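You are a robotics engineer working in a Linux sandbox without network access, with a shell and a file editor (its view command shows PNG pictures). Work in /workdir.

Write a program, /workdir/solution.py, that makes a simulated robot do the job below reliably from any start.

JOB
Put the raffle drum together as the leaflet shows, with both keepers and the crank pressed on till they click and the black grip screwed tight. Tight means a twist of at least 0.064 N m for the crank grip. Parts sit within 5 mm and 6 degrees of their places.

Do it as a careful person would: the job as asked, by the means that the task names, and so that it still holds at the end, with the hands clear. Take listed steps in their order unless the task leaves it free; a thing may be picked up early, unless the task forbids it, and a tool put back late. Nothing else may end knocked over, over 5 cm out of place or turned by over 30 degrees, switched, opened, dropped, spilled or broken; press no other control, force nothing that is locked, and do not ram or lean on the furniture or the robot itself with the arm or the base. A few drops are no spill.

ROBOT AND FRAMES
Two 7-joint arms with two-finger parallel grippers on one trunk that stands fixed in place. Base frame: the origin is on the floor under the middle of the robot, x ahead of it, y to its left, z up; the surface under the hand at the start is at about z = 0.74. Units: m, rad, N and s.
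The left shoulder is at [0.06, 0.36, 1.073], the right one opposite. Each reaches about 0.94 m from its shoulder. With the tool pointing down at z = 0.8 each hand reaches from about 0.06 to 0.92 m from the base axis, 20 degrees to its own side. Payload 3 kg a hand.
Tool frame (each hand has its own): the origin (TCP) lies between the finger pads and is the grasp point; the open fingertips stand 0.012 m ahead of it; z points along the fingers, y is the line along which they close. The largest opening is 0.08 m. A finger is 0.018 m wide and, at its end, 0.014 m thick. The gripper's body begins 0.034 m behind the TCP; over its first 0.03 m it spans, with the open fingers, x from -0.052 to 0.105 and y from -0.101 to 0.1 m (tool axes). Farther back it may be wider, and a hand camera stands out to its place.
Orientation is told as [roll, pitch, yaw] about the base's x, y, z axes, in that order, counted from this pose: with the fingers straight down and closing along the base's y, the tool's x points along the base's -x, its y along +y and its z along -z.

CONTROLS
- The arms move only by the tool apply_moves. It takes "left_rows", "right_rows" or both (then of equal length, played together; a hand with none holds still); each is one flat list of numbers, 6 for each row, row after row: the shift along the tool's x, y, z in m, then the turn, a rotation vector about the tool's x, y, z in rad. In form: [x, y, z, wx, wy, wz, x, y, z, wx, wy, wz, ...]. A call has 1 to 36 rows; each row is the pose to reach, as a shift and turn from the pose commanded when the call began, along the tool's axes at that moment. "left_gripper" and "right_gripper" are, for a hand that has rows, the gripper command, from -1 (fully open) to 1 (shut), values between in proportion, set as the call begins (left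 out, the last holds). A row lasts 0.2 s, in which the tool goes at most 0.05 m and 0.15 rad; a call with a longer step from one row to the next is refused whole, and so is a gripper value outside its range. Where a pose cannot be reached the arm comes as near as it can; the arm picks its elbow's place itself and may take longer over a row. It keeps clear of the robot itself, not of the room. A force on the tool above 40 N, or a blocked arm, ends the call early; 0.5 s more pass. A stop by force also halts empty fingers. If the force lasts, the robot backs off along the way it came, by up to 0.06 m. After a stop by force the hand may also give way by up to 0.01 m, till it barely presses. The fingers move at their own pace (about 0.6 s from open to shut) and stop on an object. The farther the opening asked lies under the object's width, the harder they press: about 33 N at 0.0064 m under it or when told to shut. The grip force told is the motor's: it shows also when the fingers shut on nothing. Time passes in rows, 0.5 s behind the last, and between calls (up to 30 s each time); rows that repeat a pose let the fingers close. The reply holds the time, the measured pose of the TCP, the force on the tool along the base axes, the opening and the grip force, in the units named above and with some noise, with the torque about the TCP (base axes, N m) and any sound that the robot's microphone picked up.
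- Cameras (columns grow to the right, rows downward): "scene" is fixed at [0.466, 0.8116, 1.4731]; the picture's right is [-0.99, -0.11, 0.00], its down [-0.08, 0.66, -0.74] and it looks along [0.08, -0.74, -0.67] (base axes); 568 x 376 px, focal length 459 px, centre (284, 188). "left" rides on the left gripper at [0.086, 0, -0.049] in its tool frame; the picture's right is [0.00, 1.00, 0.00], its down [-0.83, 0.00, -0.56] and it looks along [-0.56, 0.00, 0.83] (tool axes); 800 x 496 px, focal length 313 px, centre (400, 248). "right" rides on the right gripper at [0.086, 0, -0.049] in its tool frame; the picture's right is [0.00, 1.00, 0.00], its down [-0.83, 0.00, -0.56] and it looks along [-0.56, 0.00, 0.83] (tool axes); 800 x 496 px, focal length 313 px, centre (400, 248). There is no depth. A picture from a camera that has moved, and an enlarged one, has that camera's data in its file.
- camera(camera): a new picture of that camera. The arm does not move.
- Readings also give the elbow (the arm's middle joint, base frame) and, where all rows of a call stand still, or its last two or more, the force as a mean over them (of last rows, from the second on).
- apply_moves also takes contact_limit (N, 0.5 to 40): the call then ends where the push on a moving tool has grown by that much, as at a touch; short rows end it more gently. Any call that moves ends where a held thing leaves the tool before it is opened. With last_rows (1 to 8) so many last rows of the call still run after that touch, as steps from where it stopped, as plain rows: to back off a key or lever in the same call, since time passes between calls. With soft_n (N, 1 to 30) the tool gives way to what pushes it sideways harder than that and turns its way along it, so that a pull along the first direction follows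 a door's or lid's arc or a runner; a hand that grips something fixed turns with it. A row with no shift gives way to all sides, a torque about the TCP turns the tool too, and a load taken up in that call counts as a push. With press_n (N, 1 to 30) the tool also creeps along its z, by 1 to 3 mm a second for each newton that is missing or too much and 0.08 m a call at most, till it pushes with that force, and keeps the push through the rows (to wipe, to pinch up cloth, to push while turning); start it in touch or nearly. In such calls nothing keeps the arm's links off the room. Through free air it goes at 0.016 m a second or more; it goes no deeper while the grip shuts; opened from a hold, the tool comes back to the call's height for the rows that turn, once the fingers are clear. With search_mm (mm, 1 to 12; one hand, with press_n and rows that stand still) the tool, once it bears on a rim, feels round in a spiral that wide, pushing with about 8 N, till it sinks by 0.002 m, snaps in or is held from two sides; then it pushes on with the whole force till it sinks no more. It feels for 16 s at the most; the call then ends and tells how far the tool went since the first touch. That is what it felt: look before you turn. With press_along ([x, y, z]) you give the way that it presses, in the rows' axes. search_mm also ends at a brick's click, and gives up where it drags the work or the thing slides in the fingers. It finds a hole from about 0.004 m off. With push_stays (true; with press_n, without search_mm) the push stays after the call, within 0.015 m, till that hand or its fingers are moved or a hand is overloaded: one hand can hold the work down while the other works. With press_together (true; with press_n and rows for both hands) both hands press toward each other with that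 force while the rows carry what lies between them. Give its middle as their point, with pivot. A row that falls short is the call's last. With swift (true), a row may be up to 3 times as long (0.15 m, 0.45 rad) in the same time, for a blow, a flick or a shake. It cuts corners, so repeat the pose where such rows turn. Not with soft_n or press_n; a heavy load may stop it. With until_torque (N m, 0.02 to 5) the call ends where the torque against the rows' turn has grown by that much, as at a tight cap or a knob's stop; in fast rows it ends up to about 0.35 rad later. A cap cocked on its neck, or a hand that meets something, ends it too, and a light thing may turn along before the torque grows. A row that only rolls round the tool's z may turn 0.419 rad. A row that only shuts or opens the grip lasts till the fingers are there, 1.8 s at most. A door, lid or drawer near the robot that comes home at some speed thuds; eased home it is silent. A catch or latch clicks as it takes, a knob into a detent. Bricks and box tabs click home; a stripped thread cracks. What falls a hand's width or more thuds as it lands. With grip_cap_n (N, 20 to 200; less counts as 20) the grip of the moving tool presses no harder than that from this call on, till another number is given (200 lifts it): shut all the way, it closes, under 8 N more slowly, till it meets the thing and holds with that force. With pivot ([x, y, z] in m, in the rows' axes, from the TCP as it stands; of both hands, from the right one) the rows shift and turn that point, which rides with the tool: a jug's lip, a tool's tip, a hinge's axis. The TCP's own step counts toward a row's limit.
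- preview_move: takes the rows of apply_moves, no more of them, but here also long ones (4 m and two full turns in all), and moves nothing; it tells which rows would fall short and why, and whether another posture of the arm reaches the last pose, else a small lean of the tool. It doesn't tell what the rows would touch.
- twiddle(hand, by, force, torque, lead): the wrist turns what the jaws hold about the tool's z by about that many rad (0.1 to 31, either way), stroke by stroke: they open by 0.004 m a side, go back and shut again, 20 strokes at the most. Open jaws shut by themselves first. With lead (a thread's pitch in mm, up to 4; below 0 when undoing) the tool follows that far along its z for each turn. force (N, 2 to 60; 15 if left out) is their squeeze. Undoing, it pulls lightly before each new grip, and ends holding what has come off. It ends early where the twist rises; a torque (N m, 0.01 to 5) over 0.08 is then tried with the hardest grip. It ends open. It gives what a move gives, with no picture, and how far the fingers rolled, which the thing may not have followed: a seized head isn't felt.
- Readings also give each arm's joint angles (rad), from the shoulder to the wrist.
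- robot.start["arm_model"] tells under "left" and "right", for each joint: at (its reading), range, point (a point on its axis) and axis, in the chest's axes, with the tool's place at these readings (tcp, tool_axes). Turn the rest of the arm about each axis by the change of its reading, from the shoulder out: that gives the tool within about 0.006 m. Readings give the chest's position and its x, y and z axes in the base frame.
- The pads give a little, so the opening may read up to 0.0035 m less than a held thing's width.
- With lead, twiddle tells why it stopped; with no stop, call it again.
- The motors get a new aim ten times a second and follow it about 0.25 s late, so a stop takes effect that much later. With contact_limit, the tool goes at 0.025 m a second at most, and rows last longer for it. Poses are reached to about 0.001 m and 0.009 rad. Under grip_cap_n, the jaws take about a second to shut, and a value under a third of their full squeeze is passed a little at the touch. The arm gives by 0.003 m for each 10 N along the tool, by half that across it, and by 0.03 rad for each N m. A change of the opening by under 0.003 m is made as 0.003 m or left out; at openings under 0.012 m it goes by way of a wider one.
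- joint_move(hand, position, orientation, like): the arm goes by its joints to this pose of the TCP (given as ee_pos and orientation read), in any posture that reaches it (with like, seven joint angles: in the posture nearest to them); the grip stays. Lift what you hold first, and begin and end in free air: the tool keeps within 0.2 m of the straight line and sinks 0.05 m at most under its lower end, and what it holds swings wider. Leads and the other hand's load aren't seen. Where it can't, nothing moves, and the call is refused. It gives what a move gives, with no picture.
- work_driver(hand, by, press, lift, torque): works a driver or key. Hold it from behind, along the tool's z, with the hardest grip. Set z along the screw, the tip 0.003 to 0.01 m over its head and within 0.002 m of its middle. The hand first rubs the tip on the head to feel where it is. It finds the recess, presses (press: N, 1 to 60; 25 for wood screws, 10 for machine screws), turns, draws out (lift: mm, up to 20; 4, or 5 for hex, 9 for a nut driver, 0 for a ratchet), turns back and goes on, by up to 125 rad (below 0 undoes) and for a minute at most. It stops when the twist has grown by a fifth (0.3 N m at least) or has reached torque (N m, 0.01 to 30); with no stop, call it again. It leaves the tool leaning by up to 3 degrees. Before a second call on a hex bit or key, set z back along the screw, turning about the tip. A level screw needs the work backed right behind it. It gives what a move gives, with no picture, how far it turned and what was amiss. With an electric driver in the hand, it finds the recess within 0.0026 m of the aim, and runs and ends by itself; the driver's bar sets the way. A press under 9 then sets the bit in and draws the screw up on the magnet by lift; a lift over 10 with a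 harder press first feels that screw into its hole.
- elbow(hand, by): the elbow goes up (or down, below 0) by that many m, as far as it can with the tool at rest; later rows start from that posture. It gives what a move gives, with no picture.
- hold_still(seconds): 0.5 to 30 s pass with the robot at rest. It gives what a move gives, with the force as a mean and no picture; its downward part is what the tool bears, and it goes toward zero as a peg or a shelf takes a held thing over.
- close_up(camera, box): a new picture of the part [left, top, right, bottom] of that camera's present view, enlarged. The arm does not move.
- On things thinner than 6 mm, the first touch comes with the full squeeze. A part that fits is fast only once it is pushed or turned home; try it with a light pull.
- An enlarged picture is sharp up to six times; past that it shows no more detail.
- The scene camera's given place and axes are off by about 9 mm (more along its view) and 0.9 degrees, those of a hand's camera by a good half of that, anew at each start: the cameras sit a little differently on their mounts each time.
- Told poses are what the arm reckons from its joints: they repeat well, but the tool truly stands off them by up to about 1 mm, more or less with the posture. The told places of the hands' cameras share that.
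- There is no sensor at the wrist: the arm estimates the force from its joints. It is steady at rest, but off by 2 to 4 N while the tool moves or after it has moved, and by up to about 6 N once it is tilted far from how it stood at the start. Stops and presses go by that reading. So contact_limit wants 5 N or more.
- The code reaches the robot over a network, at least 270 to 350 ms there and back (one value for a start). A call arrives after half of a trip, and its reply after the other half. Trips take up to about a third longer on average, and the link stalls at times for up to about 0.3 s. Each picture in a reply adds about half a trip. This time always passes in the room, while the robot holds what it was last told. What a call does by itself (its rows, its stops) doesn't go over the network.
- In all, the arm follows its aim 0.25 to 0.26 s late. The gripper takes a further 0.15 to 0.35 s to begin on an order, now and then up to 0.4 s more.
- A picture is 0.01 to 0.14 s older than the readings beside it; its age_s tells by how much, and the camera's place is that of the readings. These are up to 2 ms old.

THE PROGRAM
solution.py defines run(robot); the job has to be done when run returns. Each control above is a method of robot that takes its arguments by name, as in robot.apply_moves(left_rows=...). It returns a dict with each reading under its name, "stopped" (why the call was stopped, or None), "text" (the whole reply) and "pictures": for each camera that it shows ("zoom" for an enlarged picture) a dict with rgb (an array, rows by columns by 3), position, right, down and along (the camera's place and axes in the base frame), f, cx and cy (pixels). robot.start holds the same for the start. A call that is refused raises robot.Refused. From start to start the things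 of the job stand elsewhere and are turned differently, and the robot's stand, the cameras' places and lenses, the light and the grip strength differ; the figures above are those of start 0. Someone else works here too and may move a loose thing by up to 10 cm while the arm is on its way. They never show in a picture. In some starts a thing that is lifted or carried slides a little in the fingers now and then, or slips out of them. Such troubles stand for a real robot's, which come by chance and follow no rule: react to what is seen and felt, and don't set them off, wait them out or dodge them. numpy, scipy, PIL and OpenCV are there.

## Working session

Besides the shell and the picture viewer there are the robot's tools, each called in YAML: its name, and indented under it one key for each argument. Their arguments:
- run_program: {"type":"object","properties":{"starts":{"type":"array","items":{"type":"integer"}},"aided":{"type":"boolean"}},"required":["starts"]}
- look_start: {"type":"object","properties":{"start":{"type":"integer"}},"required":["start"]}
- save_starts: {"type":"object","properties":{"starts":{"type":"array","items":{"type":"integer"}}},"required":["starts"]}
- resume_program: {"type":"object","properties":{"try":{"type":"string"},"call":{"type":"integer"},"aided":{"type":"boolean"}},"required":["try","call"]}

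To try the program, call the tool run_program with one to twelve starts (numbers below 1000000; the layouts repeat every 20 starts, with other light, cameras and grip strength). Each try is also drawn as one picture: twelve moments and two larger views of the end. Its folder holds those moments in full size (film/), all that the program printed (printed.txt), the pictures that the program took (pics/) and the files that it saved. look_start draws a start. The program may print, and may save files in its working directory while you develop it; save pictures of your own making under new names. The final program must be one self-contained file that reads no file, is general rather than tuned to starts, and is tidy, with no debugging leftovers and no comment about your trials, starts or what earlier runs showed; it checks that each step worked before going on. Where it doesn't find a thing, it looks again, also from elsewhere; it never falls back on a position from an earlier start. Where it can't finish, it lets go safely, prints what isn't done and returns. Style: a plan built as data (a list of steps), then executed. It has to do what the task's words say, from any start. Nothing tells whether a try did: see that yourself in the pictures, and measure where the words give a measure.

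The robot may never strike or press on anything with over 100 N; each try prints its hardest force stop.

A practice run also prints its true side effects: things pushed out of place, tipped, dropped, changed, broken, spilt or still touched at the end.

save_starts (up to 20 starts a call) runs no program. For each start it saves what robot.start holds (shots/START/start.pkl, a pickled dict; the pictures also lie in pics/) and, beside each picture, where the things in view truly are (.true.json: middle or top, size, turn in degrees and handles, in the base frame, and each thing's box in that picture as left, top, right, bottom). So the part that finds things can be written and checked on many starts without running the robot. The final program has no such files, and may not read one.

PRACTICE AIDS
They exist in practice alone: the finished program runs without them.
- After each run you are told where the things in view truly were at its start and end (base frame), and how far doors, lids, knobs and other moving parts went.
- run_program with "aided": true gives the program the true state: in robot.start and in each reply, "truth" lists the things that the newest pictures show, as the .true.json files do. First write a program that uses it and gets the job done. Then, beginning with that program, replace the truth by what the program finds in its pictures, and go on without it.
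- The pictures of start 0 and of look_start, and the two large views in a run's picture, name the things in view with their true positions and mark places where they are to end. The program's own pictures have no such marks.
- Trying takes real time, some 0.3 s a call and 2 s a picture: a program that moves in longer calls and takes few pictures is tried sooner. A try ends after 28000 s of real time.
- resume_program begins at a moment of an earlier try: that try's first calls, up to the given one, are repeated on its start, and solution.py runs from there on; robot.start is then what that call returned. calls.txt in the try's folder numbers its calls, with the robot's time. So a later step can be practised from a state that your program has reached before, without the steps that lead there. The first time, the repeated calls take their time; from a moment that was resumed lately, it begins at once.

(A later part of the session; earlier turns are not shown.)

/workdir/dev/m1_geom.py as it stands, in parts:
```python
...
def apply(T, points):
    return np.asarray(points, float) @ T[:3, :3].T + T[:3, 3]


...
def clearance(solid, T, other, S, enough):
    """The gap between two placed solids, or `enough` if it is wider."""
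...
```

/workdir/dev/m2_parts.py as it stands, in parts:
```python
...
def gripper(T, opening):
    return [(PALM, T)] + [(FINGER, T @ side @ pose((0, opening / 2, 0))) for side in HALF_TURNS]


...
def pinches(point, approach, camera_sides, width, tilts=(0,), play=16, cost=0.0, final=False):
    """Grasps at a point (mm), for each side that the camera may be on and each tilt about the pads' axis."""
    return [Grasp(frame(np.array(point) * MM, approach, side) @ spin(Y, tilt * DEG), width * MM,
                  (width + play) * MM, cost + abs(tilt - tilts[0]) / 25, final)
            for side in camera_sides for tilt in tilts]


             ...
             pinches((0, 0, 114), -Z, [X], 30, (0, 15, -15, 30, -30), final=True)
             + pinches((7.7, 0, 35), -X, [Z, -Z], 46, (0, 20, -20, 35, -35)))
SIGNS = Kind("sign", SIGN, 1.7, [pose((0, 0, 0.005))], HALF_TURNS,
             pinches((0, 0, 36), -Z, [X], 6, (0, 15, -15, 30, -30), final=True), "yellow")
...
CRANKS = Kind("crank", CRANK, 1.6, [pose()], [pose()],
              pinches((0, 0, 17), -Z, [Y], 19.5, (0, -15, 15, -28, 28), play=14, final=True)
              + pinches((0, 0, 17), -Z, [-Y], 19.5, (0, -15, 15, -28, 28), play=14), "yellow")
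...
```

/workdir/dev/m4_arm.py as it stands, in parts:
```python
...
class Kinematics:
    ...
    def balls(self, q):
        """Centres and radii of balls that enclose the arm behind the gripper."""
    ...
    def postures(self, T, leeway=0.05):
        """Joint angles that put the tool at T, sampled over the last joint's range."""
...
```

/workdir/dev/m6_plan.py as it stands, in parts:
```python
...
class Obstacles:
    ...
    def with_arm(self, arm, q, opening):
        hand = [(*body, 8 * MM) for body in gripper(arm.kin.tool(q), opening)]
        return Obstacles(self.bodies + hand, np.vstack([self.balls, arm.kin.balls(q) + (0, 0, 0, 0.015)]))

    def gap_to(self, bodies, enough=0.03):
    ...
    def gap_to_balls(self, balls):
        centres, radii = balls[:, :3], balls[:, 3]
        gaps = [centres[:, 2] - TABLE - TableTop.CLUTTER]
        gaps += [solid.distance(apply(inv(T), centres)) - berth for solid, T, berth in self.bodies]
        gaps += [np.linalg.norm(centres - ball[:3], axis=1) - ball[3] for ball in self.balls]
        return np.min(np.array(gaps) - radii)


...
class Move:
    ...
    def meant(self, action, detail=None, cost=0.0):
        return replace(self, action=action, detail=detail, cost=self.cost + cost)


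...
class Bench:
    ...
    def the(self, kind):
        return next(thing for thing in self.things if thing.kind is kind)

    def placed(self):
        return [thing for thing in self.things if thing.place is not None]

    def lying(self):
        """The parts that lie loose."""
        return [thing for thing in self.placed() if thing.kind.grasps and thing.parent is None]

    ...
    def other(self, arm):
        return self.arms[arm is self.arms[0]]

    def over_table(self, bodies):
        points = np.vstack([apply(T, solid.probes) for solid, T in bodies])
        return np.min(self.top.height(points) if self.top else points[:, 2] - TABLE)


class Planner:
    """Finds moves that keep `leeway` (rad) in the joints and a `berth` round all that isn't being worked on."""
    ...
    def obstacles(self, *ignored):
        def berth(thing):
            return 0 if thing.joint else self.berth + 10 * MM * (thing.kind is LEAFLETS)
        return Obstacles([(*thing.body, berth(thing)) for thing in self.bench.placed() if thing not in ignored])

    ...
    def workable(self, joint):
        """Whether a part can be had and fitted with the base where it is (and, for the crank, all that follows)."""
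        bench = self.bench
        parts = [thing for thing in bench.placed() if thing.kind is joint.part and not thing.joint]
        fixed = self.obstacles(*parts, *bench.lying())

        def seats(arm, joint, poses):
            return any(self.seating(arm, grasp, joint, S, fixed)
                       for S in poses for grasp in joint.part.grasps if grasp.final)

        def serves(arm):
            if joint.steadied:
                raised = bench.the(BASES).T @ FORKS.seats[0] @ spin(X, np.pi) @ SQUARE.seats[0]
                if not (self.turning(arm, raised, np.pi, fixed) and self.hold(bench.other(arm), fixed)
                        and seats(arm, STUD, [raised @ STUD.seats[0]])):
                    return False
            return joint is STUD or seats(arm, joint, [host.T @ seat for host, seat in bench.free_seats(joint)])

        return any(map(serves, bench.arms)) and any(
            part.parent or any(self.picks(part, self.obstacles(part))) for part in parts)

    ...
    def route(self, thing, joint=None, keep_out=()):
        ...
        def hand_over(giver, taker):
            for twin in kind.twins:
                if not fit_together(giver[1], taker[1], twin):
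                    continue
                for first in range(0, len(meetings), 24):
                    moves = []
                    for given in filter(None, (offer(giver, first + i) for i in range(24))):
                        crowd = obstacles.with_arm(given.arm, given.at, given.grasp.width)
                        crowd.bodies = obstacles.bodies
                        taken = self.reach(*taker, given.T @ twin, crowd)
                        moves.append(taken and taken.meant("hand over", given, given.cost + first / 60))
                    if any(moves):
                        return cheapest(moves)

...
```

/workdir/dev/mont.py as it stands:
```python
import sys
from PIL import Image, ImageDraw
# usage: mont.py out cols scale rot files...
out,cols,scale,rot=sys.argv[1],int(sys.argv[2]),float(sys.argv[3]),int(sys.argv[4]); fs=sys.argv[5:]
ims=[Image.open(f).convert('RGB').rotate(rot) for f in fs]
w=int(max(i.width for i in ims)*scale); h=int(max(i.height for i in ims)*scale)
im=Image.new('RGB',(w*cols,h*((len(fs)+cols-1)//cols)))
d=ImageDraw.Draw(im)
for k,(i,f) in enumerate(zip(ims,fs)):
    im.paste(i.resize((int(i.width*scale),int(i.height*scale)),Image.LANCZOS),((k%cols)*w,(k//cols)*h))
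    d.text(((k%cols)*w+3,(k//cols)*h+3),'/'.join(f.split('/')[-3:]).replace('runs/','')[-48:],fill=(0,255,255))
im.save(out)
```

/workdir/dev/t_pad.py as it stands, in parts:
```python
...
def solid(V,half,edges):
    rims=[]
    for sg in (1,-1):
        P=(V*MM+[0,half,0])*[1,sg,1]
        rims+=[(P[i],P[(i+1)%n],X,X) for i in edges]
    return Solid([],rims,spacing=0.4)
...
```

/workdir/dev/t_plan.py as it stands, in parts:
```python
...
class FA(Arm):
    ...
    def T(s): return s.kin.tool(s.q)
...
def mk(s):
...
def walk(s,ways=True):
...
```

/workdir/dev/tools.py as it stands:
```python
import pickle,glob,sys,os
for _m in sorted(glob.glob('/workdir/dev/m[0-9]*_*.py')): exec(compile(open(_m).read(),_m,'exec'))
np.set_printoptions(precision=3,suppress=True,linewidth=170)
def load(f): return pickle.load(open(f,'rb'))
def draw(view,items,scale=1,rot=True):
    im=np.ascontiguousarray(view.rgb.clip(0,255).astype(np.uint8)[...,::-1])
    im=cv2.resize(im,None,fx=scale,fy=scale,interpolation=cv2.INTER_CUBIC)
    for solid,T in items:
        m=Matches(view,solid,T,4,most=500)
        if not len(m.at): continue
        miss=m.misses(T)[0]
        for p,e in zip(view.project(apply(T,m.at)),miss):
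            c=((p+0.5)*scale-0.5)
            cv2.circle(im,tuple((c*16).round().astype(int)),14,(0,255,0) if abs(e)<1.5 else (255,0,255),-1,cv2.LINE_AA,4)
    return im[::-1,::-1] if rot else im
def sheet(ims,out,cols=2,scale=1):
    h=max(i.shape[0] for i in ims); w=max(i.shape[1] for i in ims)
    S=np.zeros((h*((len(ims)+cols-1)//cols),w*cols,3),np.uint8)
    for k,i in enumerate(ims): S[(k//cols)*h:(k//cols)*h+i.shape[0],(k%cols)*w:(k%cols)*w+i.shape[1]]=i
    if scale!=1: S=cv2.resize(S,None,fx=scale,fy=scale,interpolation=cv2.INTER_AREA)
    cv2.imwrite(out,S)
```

```bash
cd /workdir && export OMP_NUM_THREADS=1 OPENBLAS_NUM_THREADS=1 && cat > /tmp/d1.py <<'EOF'
import sys; sys.argv=['x']
exec(open('/workdir/dev/t_plan.py').read())
b=walk(1)
P=Planner(b)
for t in b.things: print(t.kind.name,t.T[:3,3],t.joint is not None)
t=[t for t in b.lying() if t.kind is POSTS][0]
ob=P.obstacles(t)
for a in b.arms:
  for i,g in enumerate(POSTS.grasps):
    for tw in POSTS.twins:
        tool=t.T@tw@g.G
        if tool[2,2]>0.3: continue
        h=gripper(tool,g.opening)
        print(a.name,i,len(a.kin.postures(tool,0.1)),round(b.over_table(h),4),[(o.kind.name,round(min(clearance(*x,*o.body,0.03) for x in h),4)) for o in b.things if o is not t and min(clearance(*x,*o.body,0.03) for x in h)<0.01])
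EOF
python3 /tmp/d1.py; cat dev/x_lib.py
```

```text
1 |post pick:R5(0.3) hand:L0(1.3) NOWAY seat:L0(0.4) |post FAIL NOPATH FAIL 4s
leaflet [0.842 0.03  0.74 ] False
base [0.516 0.023 0.74 ] False
drum [0.537 0.298 0.795] False
post [ 0.521 -0.154  0.746] False
post [0.527 0.115 0.766] True
sign [ 0.362 -0.051  0.745] False
sign rest [ 0.362 -0.051  0.74 ] False
crank [0.39 0.08 0.74] False
grip [ 0.521 -0.257  0.75 ] False
keeper [0.403 0.167 0.74 ] False
keeper [0.386 0.355 0.74 ] False
left 0 0 -0.0479 [('leaflet', np.float64(-0.0037))]
left 0 0 -0.1059 [('leaflet', np.float64(-0.0037))]
left 1 0 -0.0679 [('leaflet', np.float64(-0.0058))]
left 1 0 -0.1052 [('leaflet', np.float64(-0.0021))]
left 2 0 -0.0443 [('leaflet', np.float64(-0.0011))]
left 2 0 -0.121 [('leaflet', np.float64(-0.0058))]
left 3 0 -0.0764 [('leaflet', np.float64(-0.0048))]
left 4 0 -0.0178 [('leaflet', np.float64(-0.0008))]
left 5 76 0.0023 [('base', np.float64(-0.0001))]
left 6 106 0.0013 [('base', np.float64(-0.0005)), ('grip', np.float64(0.0088))]
left 7 53 0.0013 [('base', np.float64(-0.0016))]
left 8 154 0.0015 [('base', np.float64(-0.0035)), ('grip', np.float64(0.0082))]
left 9 0 -0.0011 [('base', np.float64(-0.0035))]
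left 10 75 0.0023 [('base', np.float64(-0.0001))]
left 11 54 0.0013 [('base', np.float64(-0.0016))]
left 12 106 0.0013 [('base', np.float64(-0.0005)), ('grip', np.float64(0.0088))]
left 13 0 0.0015 [('base', np.float64(-0.0035))]
left 14 153 -0.0011 [('base', np.float64(-0.0035)), ('grip', np.float64(0.0082))]
right 0 0 -0.0479 [('leaflet', np.float64(-0.0037))]
right 0 0 -0.1059 [('leaflet', np.float64(-0.0037))]
right 1 0 -0.0679 [('leaflet', np.float64(-0.0058))]
right 1 0 -0.1052 [('leaflet', np.float64(-0.0021))]
right 2 0 -0.0443 [('leaflet', np.float64(-0.0011))]
right 2 0 -0.121 [('leaflet', np.float64(-0.0058))]
right 3 0 -0.0764 [('leaflet', np.float64(-0.0048))]
right 4 0 -0.0178 [('leaflet', np.float64(-0.0008))]
right 5 108 0.0023 [('base', np.float64(-0.0001))]
right 6 302 0.0013 [('base', np.float64(-0.0005)), ('grip', np.float64(0.0088))]
right 7 109 0.0013 [('base', np.float64(-0.0016))]
right 8 209 0.0015 [('base', np.float64(-0.0035)), ('grip', np.float64(0.0082))]
right 9 100 -0.0011 [('base', np.float64(-0.0035))]
right 10 120 0.0023 [('base', np.float64(-0.0001))]
right 11 109 0.0013 [('base', np.float64(-0.0016))]
right 12 298 0.0013 [('base', np.float64(-0.0005)), ('grip', np.float64(0.0088))]
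right 13 100 0.0015 [('base', np.float64(-0.0035))]
right 14 216 -0.0011 [('base', np.float64(-0.0035)), ('grip', np.float64(0.0082))]

import pickle,warnings
warnings.filterwarnings('ignore')
np.set_printoptions(precision=2,suppress=True,linewidth=170)
def log(*a):
    with open('log.txt','a') as f: print(*a,file=f)
DOWN=pose(turn=np.diag([-1.,1,-1]))
class XH:
    def __init__(s,rig,name):
        s.rig=rig; s.r=rig.r; s.n=name; s.k=Kinematics(s.r.start.get('arm_model',ARM)[name],s.r.start['chest position']); s.fix=np.eye(4); s.cmd=s.T
    def get(s,k): return s.rig.last[s.n+'_'+k]
    @property
    def T(s): return pose(s.get('ee_pos'),Rotation.from_euler('xyz',s.get('orientation')).as_matrix())@DOWN
    @property
    def q(s): return np.array(s.get('joint angles'))
    def note(s,tag,r,T=None):
        s.rig.last=r
        if r['stopped']: s.cmd=s.T
        extra=[l for l in r['text'].split('\n') if not l.startswith(('left_','right_','chest','clock')) and 'joints allow' not in l and 'stops so far' not in l]
        log(r['clock'],s.n,tag,'' if T is None else twist(inv(T)@s.T)*1000,'F',s.get('ft_force'),'w',s.get('width'),r['stopped'] or '',extra or '')
        return r
    def line(s,T,step=0.04,hold=0,**kw):
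        d=twist(inv(s.cmd)@T); s.cmd=T; n=int(max(1,np.ceil(np.linalg.norm(d[:3])/step),np.ceil(np.linalg.norm(d[3:])/0.14)))
        rows=np.concatenate([d*min(i+1,n)/n for i in range(n+hold)]).tolist()
        return s.note('line',s.r.apply_moves(**{s.n+'_rows':rows},**kw),T)
    def still(s,n=1,**kw):
        T=s.T
        return s.note('still '+str(kw),s.r.apply_moves(**{s.n+'_rows':[0.]*6*n},**kw),T)
    def jaws(s,w,**kw):
        return s.still(1,**{s.n+'_gripper':1-w/0.04},**kw)
    def go(s,T):
        Q=s.k.postures(T); s.goq(Q[np.argmin(s.k.strain(Q)+0.1*np.abs(Q-s.q).sum(1))])
    def goq(s,q,depth=0):
        if np.abs(q-s.q)[:6].max()>1.0: s.goq((s.q+q)/2,depth); return s.goq(q,depth)
        T=s.k.tool(q)
        try: r=s.r.joint_move(hand=s.n,position=T[:3,3].tolist(),orientation=Rotation.from_matrix((T@DOWN)[:3,:3]).as_euler('xyz').tolist(),like=q.tolist())
        except s.r.Refused as e:
            log('   refused',depth,s.q,q,e)
            if depth>2: raise
            s.goq((s.q+q)/2,depth+1); return s.goq(q,depth+1)
        s.cmd=T; s.note('go',r,T)
        if np.abs(s.q-q).max()>0.05: log('   posture',q,s.q)
    def pic(s,target=None,zoom=1):
        if zoom==1: return s.r.camera(camera=s.n)['pictures'][s.n]
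        q=apply(inv(s.T@MOUNT@s.fix),target); w,h=400/zoom,248/zoom
        u=np.clip(400+313.4*q[0]/q[2],w,800-w); v=np.clip(248+313.4*q[1]/q[2],h,496-h)
        return s.r.close_up(camera=s.n,box=[float(x) for x in (u-w,v-h,u+w,v+h)])['pictures']['zoom']
    def view(s,name=None,target=None,zoom=1):
        p=dict(s.pic(target,zoom)); p['fix']=s.fix; p['width']=s.get('width')
        if name: pickle.dump(p,open(name+'.pkl','wb')); cv2.imwrite(name+'.png',p['rgb'][...,::-1])
        v=View(p,s.fix); w=s.get('width')/2
        v.screens=[(FINGER,v.tool@spin(Z,a)@pose((0,w,0))) for a in (0,np.pi)]
        return v
    def cal(s):
        s.fix,a=locate_camera([s.pic()],np.eye(4),4*MM)
        s.fix,b=locate_camera([s.pic(apply(s.T,(0,y,0.002)),5) for y in (-0.045,0.045)],s.fix,1*MM)
        log('cal',s.n,a,b,repr(twist(s.fix).round(5).tolist()))
class XR:
    def __init__(s,r):
        s.r=r; s.last=r.start; s.L=XH(s,'left'); s.R=XH(s,'right')
    def truth(s,n,k=None):
        t=[t for t in s.last['truth'] if t['name']==n]
        return t if k is None else t[k]
    def tlog(s,n): log('  truth',[(t['centre'],t['yaw'],t['tilt'],t['foot_top_z']) for t in s.truth(n)])
    def flat(s,n,k=0):
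        t=s.truth(n,k); return pose([*t['centre'][:2],t['foot_top_z'][0]],Z*t['yaw']*DEG)
def up(T,d): return pose((0,0,d))@T
ARM=None
ARM= {'left': {'at': [0.02129, -0.50807, -0.02496, 2.59426, -0.01396, 1.05488, 0.00611], 'range': [[-2.86234, 2.86234], [-1.72788, 1.72788], [-2.86234, 2.86234], [0.10472, 3.03687], [-2.86234, 2.86234], [-0.57596, 3.12414], [-3.64774, 2.07694]], 'point': [[0.06, 0.36, 0.0], [0.06, 0.36, 0.0], [-0.0937, 0.3633, 0.2761], [-0.0216, 0.3638, 0.3162], [0.3532, 0.3626, 0.1986], [0.3532, 0.3626, 0.1986], [0.4412, 0.362, 0.0917]], 'axis': [[0.0, 0.0, -1.0], [0.0214, 0.9998, 0.0], [0.4863, -0.0104, -0.8737], [-0.0005, 0.9999, -0.0122], [-0.87, 0.0056, 0.4931], [0.0064, 1.0, -0.0001], [-0.0003, 0.0001, 1.0]], 'slides': [False, False, False, False, False, False, False], 'tcp': [0.4412, 0.362, -0.0083], 'tool_axes': [[-1.0, 0.0002, -0.0003], [0.0002, 1.0, -0.0001], [0.0003, -0.0001, -1.0]]}, 'right': {'at': [0.35936, 0.0651, 0.08709, 2.18131, -0.00733, 0.89448, 0.45152], 'range': [[-2.86234, 2.86234], [-1.72788, 1.72788], [-2.86234, 2.86234], [0.10472, 3.03687], [-2.86234, 2.86234], [-0.57596, 3.12414], [-3.64774, 2.07694]], 'point': [[0.06, -0.36, 0.0], [0.06, -0.36, 0.0], [0.0792, -0.3528, 0.3153], [0.1535, -0.3172, 0.31], [0.4699, -0.1647, 0.1343], [0.4699, -0.1647, 0.1343], [0.5492, -0.1264, 0.0274]], 'axis': [[0.0, 0.0, 1.0], [-0.3516, 0.9361, 0.0], [0.0609, 0.0229, 0.9979], [-0.4315, 0.9021, 0.0057], [0.7025, 0.34, -0.6252], [-0.4357, 0.9001, -0.0001], [0.0008, 0.0003, -1.0]], 'slides': [False, False, False, False, False, False, False], 'tcp': [0.5493, -0.1263, -0.0726], 'tool_axes': [[-1.0, 0.0008, -0.0008], [0.0008, 1.0, 0.0003], [0.0008, 0.0003, -1.0]]}}
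FIX1={'left':[0.00269, 0.00041, 0.00234, 0.00568, -0.00697, -0.00413],'right':[-0.00131, 0.00273, -0.00432, -0.00015, -0.00101, -0.00469]}
def rig1(robot):
    g=XR(robot)
    for h in (g.L,g.R): h.fix=pose(FIX1[h.n][:3],FIX1[h.n][3:])
    return g,g.L,g.R
def lookpose(target,az,el,dist,aim=(0,-0.25,1)):
    """tool pose whose camera sees target from azimuth/elevation (deg)"""
    d=np.array([np.cos(az*DEG)*np.cos(el*DEG),np.sin(az*DEG)*np.cos(el*DEG),np.sin(el*DEG)])
    h=np.array([np.cos(az*DEG),np.sin(az*DEG),0])
    C=frame(np.array(target)+d*dist,-d,np.cross(h,Z))@inv(frame((0,0,0),aim,X))
    return C@inv(MOUNT)

def lf(tag,solid,T,views,slack,reach=4*MM):
    f=fit(solid,T,views,slack,reach,0.3*MM); log('  fit',tag,twist(inv(T)@f.T)*1000,round(f.score,2)); return f.T
FLAT=[.01,.01,.001,.003,.003,.1]
def inhand(h,name,solid,G,slack,zoom=1,at=(0,0,0.015)):
    v=h.view(name,apply(h.T,at),zoom); T=lf('inhand',solid,v.tool@inv(G),[v],slack); v.screens.append((solid,T)); return inv(T)@v.tool,v
def told(h,v,T): return h.T@inv(v.tool)@T
def tilt(a): return np.array([np.sin(a*DEG),0,-np.cos(a*DEG)])
def drumfit(h,D,name):
    v=h.view(name); B=D@pose((0,-0.010,-0.126))
    v.screens+=[(POST,B@pose((s*0.092,0.01,0.026))) for s in (-1,1)]+[(KEEPER,B@pose((s*0.092,0.01,0.139))) for s in (-1,1)]
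    f=max((fit(DRUM,D@spin(X,a*DEG),[v],[.002,.001,.001,.1,.005,.01]) for a in range(-10,50,6)),key=lambda f:f.score)
    log('  drum',twist(inv(D)@f.T)*1000,f.score); return told(h,v,f.T)
```

```bash
cd /workdir && export OMP_NUM_THREADS=1 OPENBLAS_NUM_THREADS=1 && python3 - <<'EOF'
import re
p='/workdir/dev/m2_parts.py'; s=open(p).read()
s=s.replace("""             + pinches((7.7, 0, 35), -X, [Z, -Z], 46, (0, 20, -20, 35, -35)))""","""             + pinches((7.7, 0, 35), -X, [Z, -Z], 46, (0, 20, -20, 35, -35))
             + pinches((7.7, 0, 65), -X, [Z, -Z], 38.5, (0, 20, -20), play=11, cost=1))""")
open(p,'w').write(s)
p='/workdir/dev/m6_plan.py'; s=open(p).read()
s=s.replace("fixed = self.obstacles(*parts, *bench.lying())","fixed = self.obstacles(*parts, *bench.lying(), bench.the(CRANKS))")
open(p,'w').write(s)
EOF
cat > /tmp/d1.py <<'EOF'
import sys; sys.argv=['x']
exec(open('/workdir/dev/t_plan.py').read())
ow=Planner.way
def way(s,arm,goal):
    try: return ow(s,arm,goal)
    except Setback:
        o=s.bench.other(arm); print(arm.name,arm.q,goal,arm.T[:3],arm.kin.tool(goal)[:3],o.T[:3],sep='\n')
        ob=s.obstacles(arm.load).with_arm(o,o.q,o.width)
        for q in np.linspace(arm.q,goal,15):
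            t=arm.kin.tool(q); h=gripper(t,arm.width)
            print(t[:3,3],round(ob.gap_to(h),3),round(s.bench.over_table(h),3),round(ob.gap_to_balls(arm.kin.balls(q)),3))
        raise
Planner.way=way
b=walk(1); b=walk(0)
EOF
python3 /tmp/d1.py
```

```text
left
[-0.241 -0.736 -0.162  2.601 -0.114  1.271 -0.328]
[ 0.847  0.25   0.671  2.649 -1.682  1.698 -0.308]
[[-1.    0.    0.    0.36]
 [ 0.    1.    0.    0.5 ]
 [-0.    0.   -1.    1.12]]
[[-0.     0.     1.     0.282]
 [ 0.    -1.     0.    -0.   ]
 [ 1.     0.     0.     0.94 ]]
[[-1.    -0.     0.     0.431]
 [-0.     1.     0.     0.   ]
 [-0.     0.    -1.     0.948]]
[0.36 0.5  1.12] 0.03 0.347 0.221
[0.367 0.479 1.097] 0.03 0.326 0.188
[0.373 0.458 1.078] 0.03 0.309 0.16
[0.378 0.438 1.063] 0.03 0.301 0.131
[0.385 0.417 1.05 ] 0.03 0.287 0.102
[0.393 0.393 1.04 ] 0.03 0.275 0.072
[0.401 0.365 1.031] 0.03 0.261 0.04
[0.408 0.333 1.023] 0.03 0.249 -0.005
[0.412 0.295 1.015] 0.03 0.239 -0.044
[0.413 0.251 1.006] 0.002 0.223 -0.025
[0.406 0.203 0.996] -0.033 0.208 -0.069
[0.392 0.152 0.984] -0.035 0.193 -0.052
[0.367 0.099 0.97 ] -0.022 0.178 -0.003
[0.33  0.047 0.956] -0.0 0.163 0.055
[ 0.282 -0.     0.94 ] 0.03 0.147 0.101
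right
[-0.24  -0.736 -0.163  2.601 -0.114  1.272 -0.328]
[ 0.833  0.243  0.449  2.611 -1.888  1.575 -0.328]
[[-1.    0.   -0.    0.36]
 [ 0.    1.    0.   -0.5 ]
 [ 0.    0.   -1.    1.12]]
[[-0.    -0.     1.     0.364]
 [-0.    -1.    -0.     0.   ]
 [ 1.    -0.     0.     0.94 ]]
[[ 1.     0.     0.     0.461]
 [ 0.    -1.    -0.     0.   ]
 [ 0.     0.    -1.     0.944]]
[ 0.36 -0.5   1.12] 0.03 0.368 0.221
[ 0.367 -0.486  1.099] 0.03 0.343 0.193
[ 0.375 -0.473  1.082] 0.03 0.322 0.165
[ 0.385 -0.458  1.068] 0.03 0.306 0.137
[ 0.396 -0.441  1.057] 0.03 0.294 0.109
[ 0.409 -0.421  1.049] 0.03 0.281 0.082
[ 0.424 -0.395  1.041] 0.03 0.267 0.056
[ 0.438 -0.364  1.034] 0.03 0.256 0.025
[ 0.45  -0.325  1.026] 0.03 0.246 -0.006
[ 0.458 -0.28   1.017] 0.029 0.235 -0.016
[ 0.46  -0.229  1.006] -0.018 0.219 -0.041
[ 0.453 -0.173  0.993] -0.026 0.202 -0.068
[ 0.435 -0.115  0.977] -0.031 0.185 -0.031
[ 0.406 -0.056  0.96 ] -0.009 0.166 0.026
[0.364 0.    0.94 ] 0.03 0.147 0.067
1 |post pick:R5(0.3) hand:L0(1.3) NOWAY seat:L0(0.4) |post pick:L18(2.4) hand:R0(1.8) seat:R0(0.4) |sign pick:R0(0.6) seat:R0(0.4) |drum pick:L0(1.0) seat:L0(1.0) |keeper pick:R0(1.1) seat:R0(0.5) |keeper pick:L0(0.8) seat:L0(0.5) |crank pick:L5(1.0) put:L5(0.5) pick:R0(0.6) seat:R0(0.6) |grip turn(0.6) pick:L1(1.3) hand:R0(1.8) NOWAY seat:R0(0.4) 11s
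0 |post pick:R5(0.7) hand:L0(0.8) seat:L0(0.3) |post pick:R5(0.4) hand:L0(0.8) seat:L0(0.4) |sign pick:L0(0.4) seat:L0(0.3) |drum pick:L0(0.4) seat:L0(0.9) |keeper pick:L0(0.4) seat:L0(0.5) |keeper pick:L0(0.5) seat:L0(0.6) |crank pick:R0(0.3) seat:R0(0.8) |grip turn(0.7) pick:L1(0.3) hand:R0(1.1) seat:R0(0.5) 6s
```

```bash
cd /workdir && ls runs/020* runs/020*/film | head -40; python3 dev/mont.py pics/a.png 2 0.9 0 shots/4/pics/*scene.png shots/3/pics/*scene.png shots/7/pics/*scene.png shots/9/pics/*scene.png
```

```text
runs/020_start1:
calls.txt
film
film.png
log.txt
printed.txt
solution.py

runs/020_start1/film:
00_0s.png
01_12s.png
02_17s.png
03_30s.png
04_43s.png
05_56s.png
06_62s.png
07_73s.png
08_87s.png
09_99s.png
10_105s.png
11_117s.png
```

View /workdir/pics/a.png

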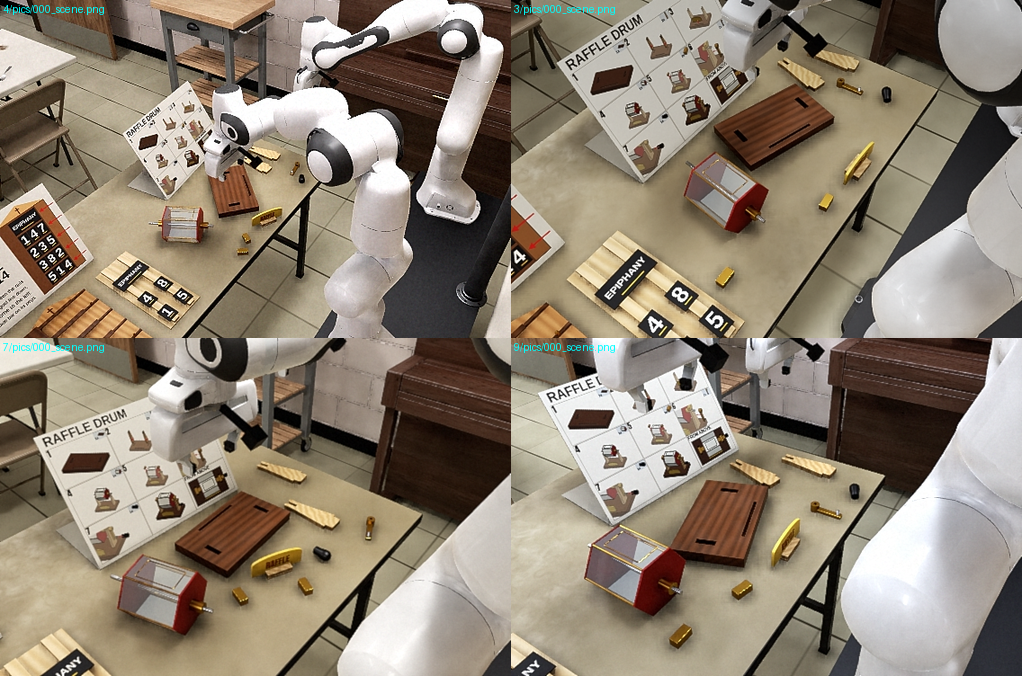

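```bash
cd /workdir && export OMP_NUM_THREADS=1 OPENBLAS_NUM_THREADS=1 && python3 - <<'EOF'
p='/workdir/dev/m6_plan.py'; s=open(p).read()
s=s.replace("""                        moves.append(taken and taken.meant("hand over", given, given.cost + first / 60))
                    if any(moves):""","""                        if taken and all(crowd.gap_to_balls(taken.arm.kin.balls(q)) > 0
                                         for q in np.linspace(taken.back, taken.arm.parked, 10)):
                            moves.append(taken.meant("hand over", given, given.cost + first / 60))
                    if moves:""")
open(p,'w').write(s)
EOF
(python3 dev/t_plan.py 1 2 3 4 5 6 7 8 9 10 > /tmp/a.txt 2>&1 &) ; timeout 560 python3 dev/t_plan.py 11 12 13 14 15 16 17 18 19 > /tmp/b.txt 2>&1; sleep 20; cat /tmp/a.txt /tmp/b.txt
```

```text
1 |post pick:R5(0.3) hand:L0(1.4) seat:L0(0.4) |post pick:L18(2.4) hand:R0(1.8) seat:R0(0.4) |sign pick:R0(0.6) seat:R0(0.4) |drum pick:L0(1.0) seat:L0(1.0) |keeper pick:R0(1.1) seat:R0(0.5) |keeper pick:L0(0.8) seat:L0(0.5) |crank pick:L5(1.0) put:L5(0.5) pick:R0(0.6) seat:R0(0.6) |grip turn(0.6) pick:L1(1.3) hand:R0(2.3) seat:R0(0.4) NOWAY 11s
2 |post pick:R5(0.6) hand:L0(0.9) seat:L0(0.3) NOWAY |post pick:R5(0.8) hand:L0(0.9) seat:L0(0.4) NOWAY |sign pick:L0(0.3) seat:L0(0.4) |drum pick:R0(1.7) seat:R0(0.9) |keeper pick:L0(0.3) seat:L0(0.5) |keeper pick:R0(0.5) seat:R0(0.5) |crank pick:R2(1.8) put:R2(1.0) pick:L0(0.6) seat:L0(0.7) |grip turn(0.6) pick:R1(0.4) hand:L0(2.2) seat:L0(0.4) NOWAY 7s
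3 |post pick:R5(0.4) hand:L0(1.1) seat:L0(0.3) NOWAY |post pick:R5(1.1) hand:L0(1.1) seat:L0(0.3) NOWAY |sign pick:R0(0.6) seat:R0(0.4) |drum pick:L2(0.4) seat:L2(1.2) |keeper pick:L0(0.9) seat:L0(0.5) |keeper pick:L0(0.9) seat:L0(0.5) |crank pick:R0(1.1) seat:R0(0.7) |grip turn(0.7) pick:L1(0.5) hand:R0(1.5) seat:R0(0.5) 8s
4 |post pick:R5(0.4) hand:L0(0.8) seat:L0(0.3) |post pick:R5(0.6) hand:L2(1.2) seat:L2(1.3) |sign pick:R0(0.4) seat:R0(0.4) |drum pick:L0(0.5) seat:L0(0.9) |keeper pick:L0(0.4) seat:L0(0.5) |keeper pick:L1(0.9) seat:L1(2.2) |crank SHIFT (0.72,0.03,-41)>(0.69,-0.03,-91) n7 dragl7 pick:R0(0.3) seat:R0(0.7) |grip turn(0.7) pick:L1(0.7) hand:R0(2.2) seat:R0(0.4) NOWAY 8s
5 |post pick:R5(0.3) hand:L0(1.2) seat:L0(0.4) |post pick:L5(0.8) hand:R0(1.2) seat:R0(0.4) |sign FAIL 4s
6 |post pick:R5(0.3) hand:L0(0.8) seat:L0(0.3) |post pick:R5(0.4) hand:L1(1.6) seat:L1(1.1) NOWAY |sign pick:R0(0.3) seat:R0(0.4) |drum pick:L0(0.6) seat:L0(0.9) |keeper pick:L0(0.2) seat:L0(0.5) |keeper pick:L0(0.3) put:L0(0.3) pick:L1(0.9) seat:L1(2.0) |crank SHIFT (0.71,0.04,-4)>(0.71,-0.06,76) n9 dragr9 pick:L0(0.9) seat:L0(0.9) |grip turn(0.8) pick:R1(0.3) hand:L0(1.1) seat:L0(0.6) 9s
7 |post pick:R5(0.3) hand:L0(1.1) seat:L0(0.3) NOWAY |post pick:R5(0.4) hand:L0(1.1) seat:L0(0.3) NOWAY |sign SHIFT (0.58,0.10,95)>(0.58,0.23,95) n8 ASIDE drum FAIL dragl8 pick:L0(0.5) seat:L0(1.2) |drum pick:L2(0.3) seat:L2(1.0) |keeper pick:L0(0.7) seat:L0(0.5) |keeper pick:L5(0.8) put:L5(0.4) pick:L0(0.4) seat:L0(0.5) |crank pick:L0(0.5) seat:L0(0.6) |grip turn(0.6) pick:R1(0.4) hand:L0(1.5) seat:L0(0.5) 13s
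11 |post pick:R5(0.3) hand:L0(0.9) seat:L0(0.3) NOWAY |post pick:L5(1.3) hand:R0(0.8) seat:R0(0.3) |sign pick:L0(0.4) seat:L0(0.3) |drum pick:L0(0.6) seat:L0(0.9) |keeper pick:L0(0.3) seat:L0(0.4) |keeper pick:R0(1.4) seat:R0(0.5) |crank FAIL NOPATH FAIL 6s
12 |post pick:R5(0.4) hand:L0(1.2) seat:L0(0.4) |post pick:L5(0.9) hand:R0(1.2) seat:R0(0.4) |sign pick:L0(0.5) seat:L0(0.4) |drum pick:L0(0.8) seat:L0(1.0) |keeper pick:R0(0.7) seat:R0(0.5) |keeper SHIFT (0.51,-0.04,-87)>(0.57,-0.10,-57) n4 dragr4 pick:R3(2.3) seat:R3(1.6) |crank pick:R0(0.6) seat:R0(0.8) |grip turn(0.8) pick:R1(0.7) put:R1(0.5) pick:L1(0.4) hand:R0(1.5) seat:R0(0.5) 11s
13 |post pick:R5(0.4) hand:L0(0.9) seat:L0(0.3) NOWAY |post pick:R11(2.1) hand:L0(2.1) seat:L0(0.4) |sign pick:L0(0.5) seat:L0(0.4) |drum pick:L0(0.7) seat:L0(0.9) |keeper pick:L0(0.7) seat:L0(0.5) |keeper pick:L6(2.6) put:L6(1.4) pick:R0(0.7) seat:R0(0.5) |crank pick:R0(0.9) seat:R0(0.6) |grip turn(0.6) pick:L1(0.8) hand:R0(1.3) seat:R0(0.4) 9s
14 |post pick:R5(0.3) hand:L0(0.9) seat:L0(0.3) NOWAY |post pick:R5(0.4) hand:L0(0.9) seat:L0(0.3) NOWAY |sign pick:L0(0.6) seat:L0(0.3) |drum pick:L2(0.5) seat:L2(1.0) |keeper pick:L0(0.4) seat:L0(0.5) |keeper pick:L0(0.5) seat:L0(0.5) |crank SHIFT (0.63,0.12,21)>(0.60,0.12,61) n4 dragr4 pick:L0(0.4) seat:L0(0.8) |grip turn(0.7) pick:R1(0.7) hand:L0(2.2) seat:L0(0.5) NOWAY 9s
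15 |post pick:R5(0.4) hand:L0(0.9) seat:L0(0.3) NOWAY |post pick:R5(0.5) hand:L0(0.9) seat:L0(1.2) NOWAY |sign pick:L0(0.4) seat:L0(0.4) |drum pick:L2(0.4) seat:L2(0.9) |keeper pick:L0(0.4) seat:L0(0.5) |keeper pick:R0(0.5) seat:R0(1.0) |crank SHIFT (0.68,0.02,165)>(0.68,0.02,135) n3 dragl3 pick:R0(0.3) put:R0(1.4) pick:L0(0.4) seat:L0(1.2) |grip turn(1.1) pick:R1(0.4) hand:L0(2.2) seat:L0(0.9) NOWAY 10s
16 |post pick:R5(0.4) hand:L0(1.1) seat:L0(0.4) NOWAY |post pick:L5(0.9) hand:R0(1.1) seat:R0(0.3) NOWAY |sign pick:L0(0.5) seat:L0(0.3) |drum pick:R0(1.1) seat:R0(1.2) |keeper pick:R0(1.0) seat:R0(0.5) |keeper pick:L0(1.5) seat:L0(0.5) |crank SHIFT (0.56,-0.02,-65)>(0.52,0.02,-75) n2 dragr2 pick:R0(0.8) seat:R0(0.6) |grip turn(0.5) pick:L1(0.7) hand:R0(1.5) seat:R0(0.5) 10s
17 |post pick:R5(0.4) hand:L0(1.1) seat:L0(0.3) NOWAY |post SHIFT (0.52,0.12,-85)>(0.49,0.15,-85) n2 dragl2 pick:R5(0.3) hand:L0(1.1) seat:L0(0.5) NOWAY |sign pick:R0(0.5) seat:R0(0.4) |drum pick:L0(0.5) seat:L0(1.0) |keeper pick:L0(0.6) seat:L0(0.6) |keeper pick:L0(1.0) seat:L0(0.7) |crank pick:R0(0.7) seat:R0(0.6) |grip turn(0.6) pick:L4(0.5) put:L4(0.6) pick:L1(0.5) hand:R0(1.3) seat:R0(0.4) 11s
18 |post pick:L5(0.6) hand:R0(1.2) seat:R0(0.4) |post pick:R6(2.0) hand:L0(2.2) seat:L0(0.4) |sign pick:R0(0.4) seat:R0(0.4) |drum pick:L0(0.8) seat:L0(1.0) |keeper pick:L0(0.8) seat:L0(0.5) |keeper pick:L1(1.5) seat:L1(1.2) |crank pick:R0(0.6) seat:R0(0.6) |grip turn(0.6) pick:L1(0.8) hand:R0(1.3) seat:R0(0.4) 13s
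19 |post pick:R5(0.5) hand:L0(0.8) seat:L0(0.3) |post pick:R5(0.6) hand:L0(0.8) seat:L0(0.5) |sign pick:L0(0.3) seat:L0(0.3) |drum pick:L0(0.4) seat:L0(0.9) |keeper pick:L0(0.4) seat:L0(0.5) |keeper pick:R0(1.1) seat:R0(0.6) |crank pick:R0(0.3) seat:R0(0.6) |grip turn(0.6) pick:R1(0.2) put:R1(0.3) pick:L1(0.5) hand:R0(1.3) seat:R0(0.4) 9s
```

```bash
cd /workdir && export OMP_NUM_THREADS=1 OPENBLAS_NUM_THREADS=1 && tail -3 /tmp/a.txt; sed -i 's/^b=walk(1); b=walk(0)/b=walk(11)/' /tmp/d1.py; python3 /tmp/d1.py; cat >> dev/t_plan.py <<'EOF'
def plot(b,res=0.002):
    im=np.zeros((*b.top.bare.shape,3),np.uint8); im[b.top.bare]=(90,110,90); im[b.top.clutter]=(60,60,140)
    im=cv2.resize(im,None,fx=2,fy=2,interpolation=cv2.INTER_NEAREST)
    for t in b.placed():
        for p in t.kind.solid.pieces:
            c=((apply(t.T,p.corners)[:,:2]-AREA[0])/0.002)[:,::-1].astype(np.int32)
            cv2.polylines(im,[cv2.convexHull(c)],True,(0,255,255) if t.joint else (255,255,255))
    return im[:420,120:640][::-1,::-1]
EOF
cat > /tmp/d2.py <<'EOF'
import sys; A=sys.argv[1:]; sys.argv=['x']
exec(open('/workdir/dev/t_plan.py').read())
sheet([plot(walk(int(s),False)) for s in A],'/workdir/pics/a.png',2)
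EOF
python3 /tmp/d2.py 5 11
```

```text
5 |post pick:R5(0.3) hand:L0(1.2) seat:L0(0.4) |post pick:L5(0.8) hand:R0(1.2) seat:R0(0.4) |sign FAIL 4s
6 |post pick:R5(0.3) hand:L0(0.8) seat:L0(0.3) |post pick:R5(0.4) hand:L1(1.6) seat:L1(1.1) NOWAY |sign pick:R0(0.3) seat:R0(0.4) |drum pick:L0(0.6) seat:L0(0.9) |keeper pick:L0(0.2) seat:L0(0.5) |keeper pick:L0(0.3) put:L0(0.3) pick:L1(0.9) seat:L1(2.0) |crank SHIFT (0.71,0.04,-4)>(0.71,-0.06,76) n9 dragr9 pick:L0(0.9) seat:L0(0.9) |grip turn(0.8) pick:R1(0.3) hand:L0(1.1) seat:L0(0.6) 9s
7 |post pick:R5(0.3) hand:L0(1.1) seat:L0(0.3) NOWAY |post pick:R5(0.4) hand:L0(1.1) seat:L0(0.3) NOWAY |sign SHIFT (0.58,0.10,95)>(0.58,0.23,95) n8 ASIDE drum FAIL dragl8 pick:L0(0.5) seat:L0(1.2) |drum pick:L2(0.3) seat:L2(1.0) |keeper pick:L0(0.7) seat:L0(0.5) |keeper pick:L5(0.8) put:L5(0.4) pick:L0(0.4) seat:L0(0.5) |crank pick:L0(0.5) seat:L0(0.6) |grip turn(0.6) pick:R1(0.4) hand:L0(1.5) seat:L0(0.5) 13s
right
[ 0.781  0.223  0.195  2.464 -2.135  1.351 -0.408]
[-0.24  -0.736 -0.163  2.601 -0.115  1.271 -0.328]
[[ 0.     0.     1.     0.488]
 [ 0.    -1.    -0.     0.   ]
 [ 1.     0.    -0.     0.975]]
[[-1.   -0.    0.    0.36]
 [-0.    1.    0.   -0.5 ]
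 [-0.    0.   -1.    1.12]]
[[-1.    -0.     0.     0.566]
 [-0.     1.    -0.     0.   ]
 [-0.    -0.    -1.     1.054]]
[0.488 0.    0.975] 0.03 0.182 0.087
[ 0.52  -0.066  0.997] 0.007 0.204 0.044
[ 0.538 -0.133  1.016] -0.005 0.223 -0.001
[ 0.545 -0.198  1.031] -0.012 0.242 0.001
[ 0.542 -0.258  1.044] 0.004 0.258 0.011
[ 0.53  -0.313  1.054] 0.03 0.268 0.02
[ 0.512 -0.361  1.061] 0.03 0.275 0.033
[ 0.49  -0.401  1.066] 0.03 0.282 0.029
[ 0.466 -0.432  1.07 ] 0.03 0.291 0.072
[ 0.442 -0.456  1.074] 0.03 0.303 0.115
[ 0.42  -0.473  1.079] 0.03 0.31 0.137
[ 0.4   -0.484  1.085] 0.03 0.318 0.158
[ 0.383 -0.492  1.094] 0.03 0.331 0.181
[ 0.37  -0.497  1.105] 0.03 0.347 0.197
[ 0.36 -0.5   1.12] 0.03 0.369 0.213
11 |post pick:R5(0.3) hand:L0(0.9) seat:L0(0.3) NOWAY |post pick:L5(1.3) hand:R0(0.8) seat:R0(0.3) |sign pick:L0(0.4) seat:L0(0.3) |drum pick:L0(0.6) seat:L0(0.9) |keeper pick:L0(0.3) seat:L0(0.4) |keeper pick:R0(1.4) seat:R0(0.5) |crank FAIL NOPATH FAIL 7s
5 |post pick:R5(0.3) hand:L0(1.2) seat:L0(0.4) |post pick:L5(0.8) hand:R0(1.2) seat:R0(0.4) |sign FAIL 2s
11 |post pick:R5(0.3) hand:L0(0.9) seat:L0(0.3) |post pick:L5(1.3) hand:R0(0.8) seat:R0(0.3) |sign pick:L0(0.4) seat:L0(0.3) |drum pick:L0(0.6) seat:L0(0.9) |keeper pick:L0(0.3) seat:L0(0.4) |keeper pick:R0(1.4) seat:R0(0.5) |crank FAIL NOPATH FAIL 5s
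```

View /workdir/pics/a.png

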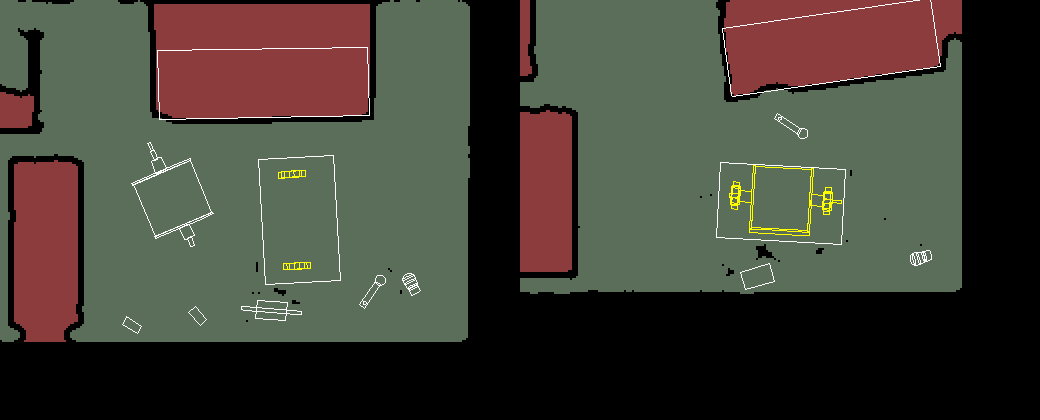

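```bash
cd /workdir && export OMP_NUM_THREADS=1 OPENBLAS_NUM_THREADS=1 && pkill -f t_plan; tail -3 /tmp/a.txt | cut -c1-600; cat > /tmp/d3.py <<'EOF'
import sys; A=sys.argv[1:]; sys.argv=['x']
exec(open('/workdir/dev/t_plan.py').read())
ims=[]
for s in A:
    im=np.ascontiguousarray(plot(mk(int(s)))); cv2.putText(im,s,(5,400),0,0.9,(255,255,0),2); ims.append(im)
sheet(ims,'/workdir/pics/a.png',4,0.75)
EOF
python3 /tmp/d3.py `seq 0 19`
```

```text
5 |post pick:R5(0.3) hand:L0(1.2) seat:L0(0.4) |post pick:L5(0.8) hand:R0(1.2) seat:R0(0.4) |sign FAIL 4s
6 |post pick:R5(0.3) hand:L0(0.8) seat:L0(0.3) |post pick:R5(0.4) hand:L1(1.6) seat:L1(1.1) NOWAY |sign pick:R0(0.3) seat:R0(0.4) |drum pick:L0(0.6) seat:L0(0.9) |keeper pick:L0(0.2) seat:L0(0.5) |keeper pick:L0(0.3) put:L0(0.3) pick:L1(0.9) seat:L1(2.0) |crank SHIFT (0.71,0.04,-4)>(0.71,-0.06,76) n9 dragr9 pick:L0(0.9) seat:L0(0.9) |grip turn(0.8) pick:R1(0.3) hand:L0(1.1) seat:L0(0.6) 9s
7 |post pick:R5(0.3) hand:L0(1.1) seat:L0(0.3) NOWAY |post pick:R5(0.4) hand:L0(1.1) seat:L0(0.3) NOWAY |sign SHIFT (0.58,0.10,95)>(0.58,0.23,95) n8 ASIDE drum FAIL dragl8 pick:L0(0.5) seat:L0(1.2) |drum pick:L2(0.3) seat:L2(1.0) |keeper pick:L0(0.7) seat:L0(0.5) |keeper pick:L5(0.8) put:L5(0.4) pick:L0(0.4) seat:L0(0.5) |crank pick:L0(0.5) seat:L0(0.6) |grip turn(0.6) pick:R1(0.4) hand:L0(1.5) seat:L0(0.5) 13s
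```

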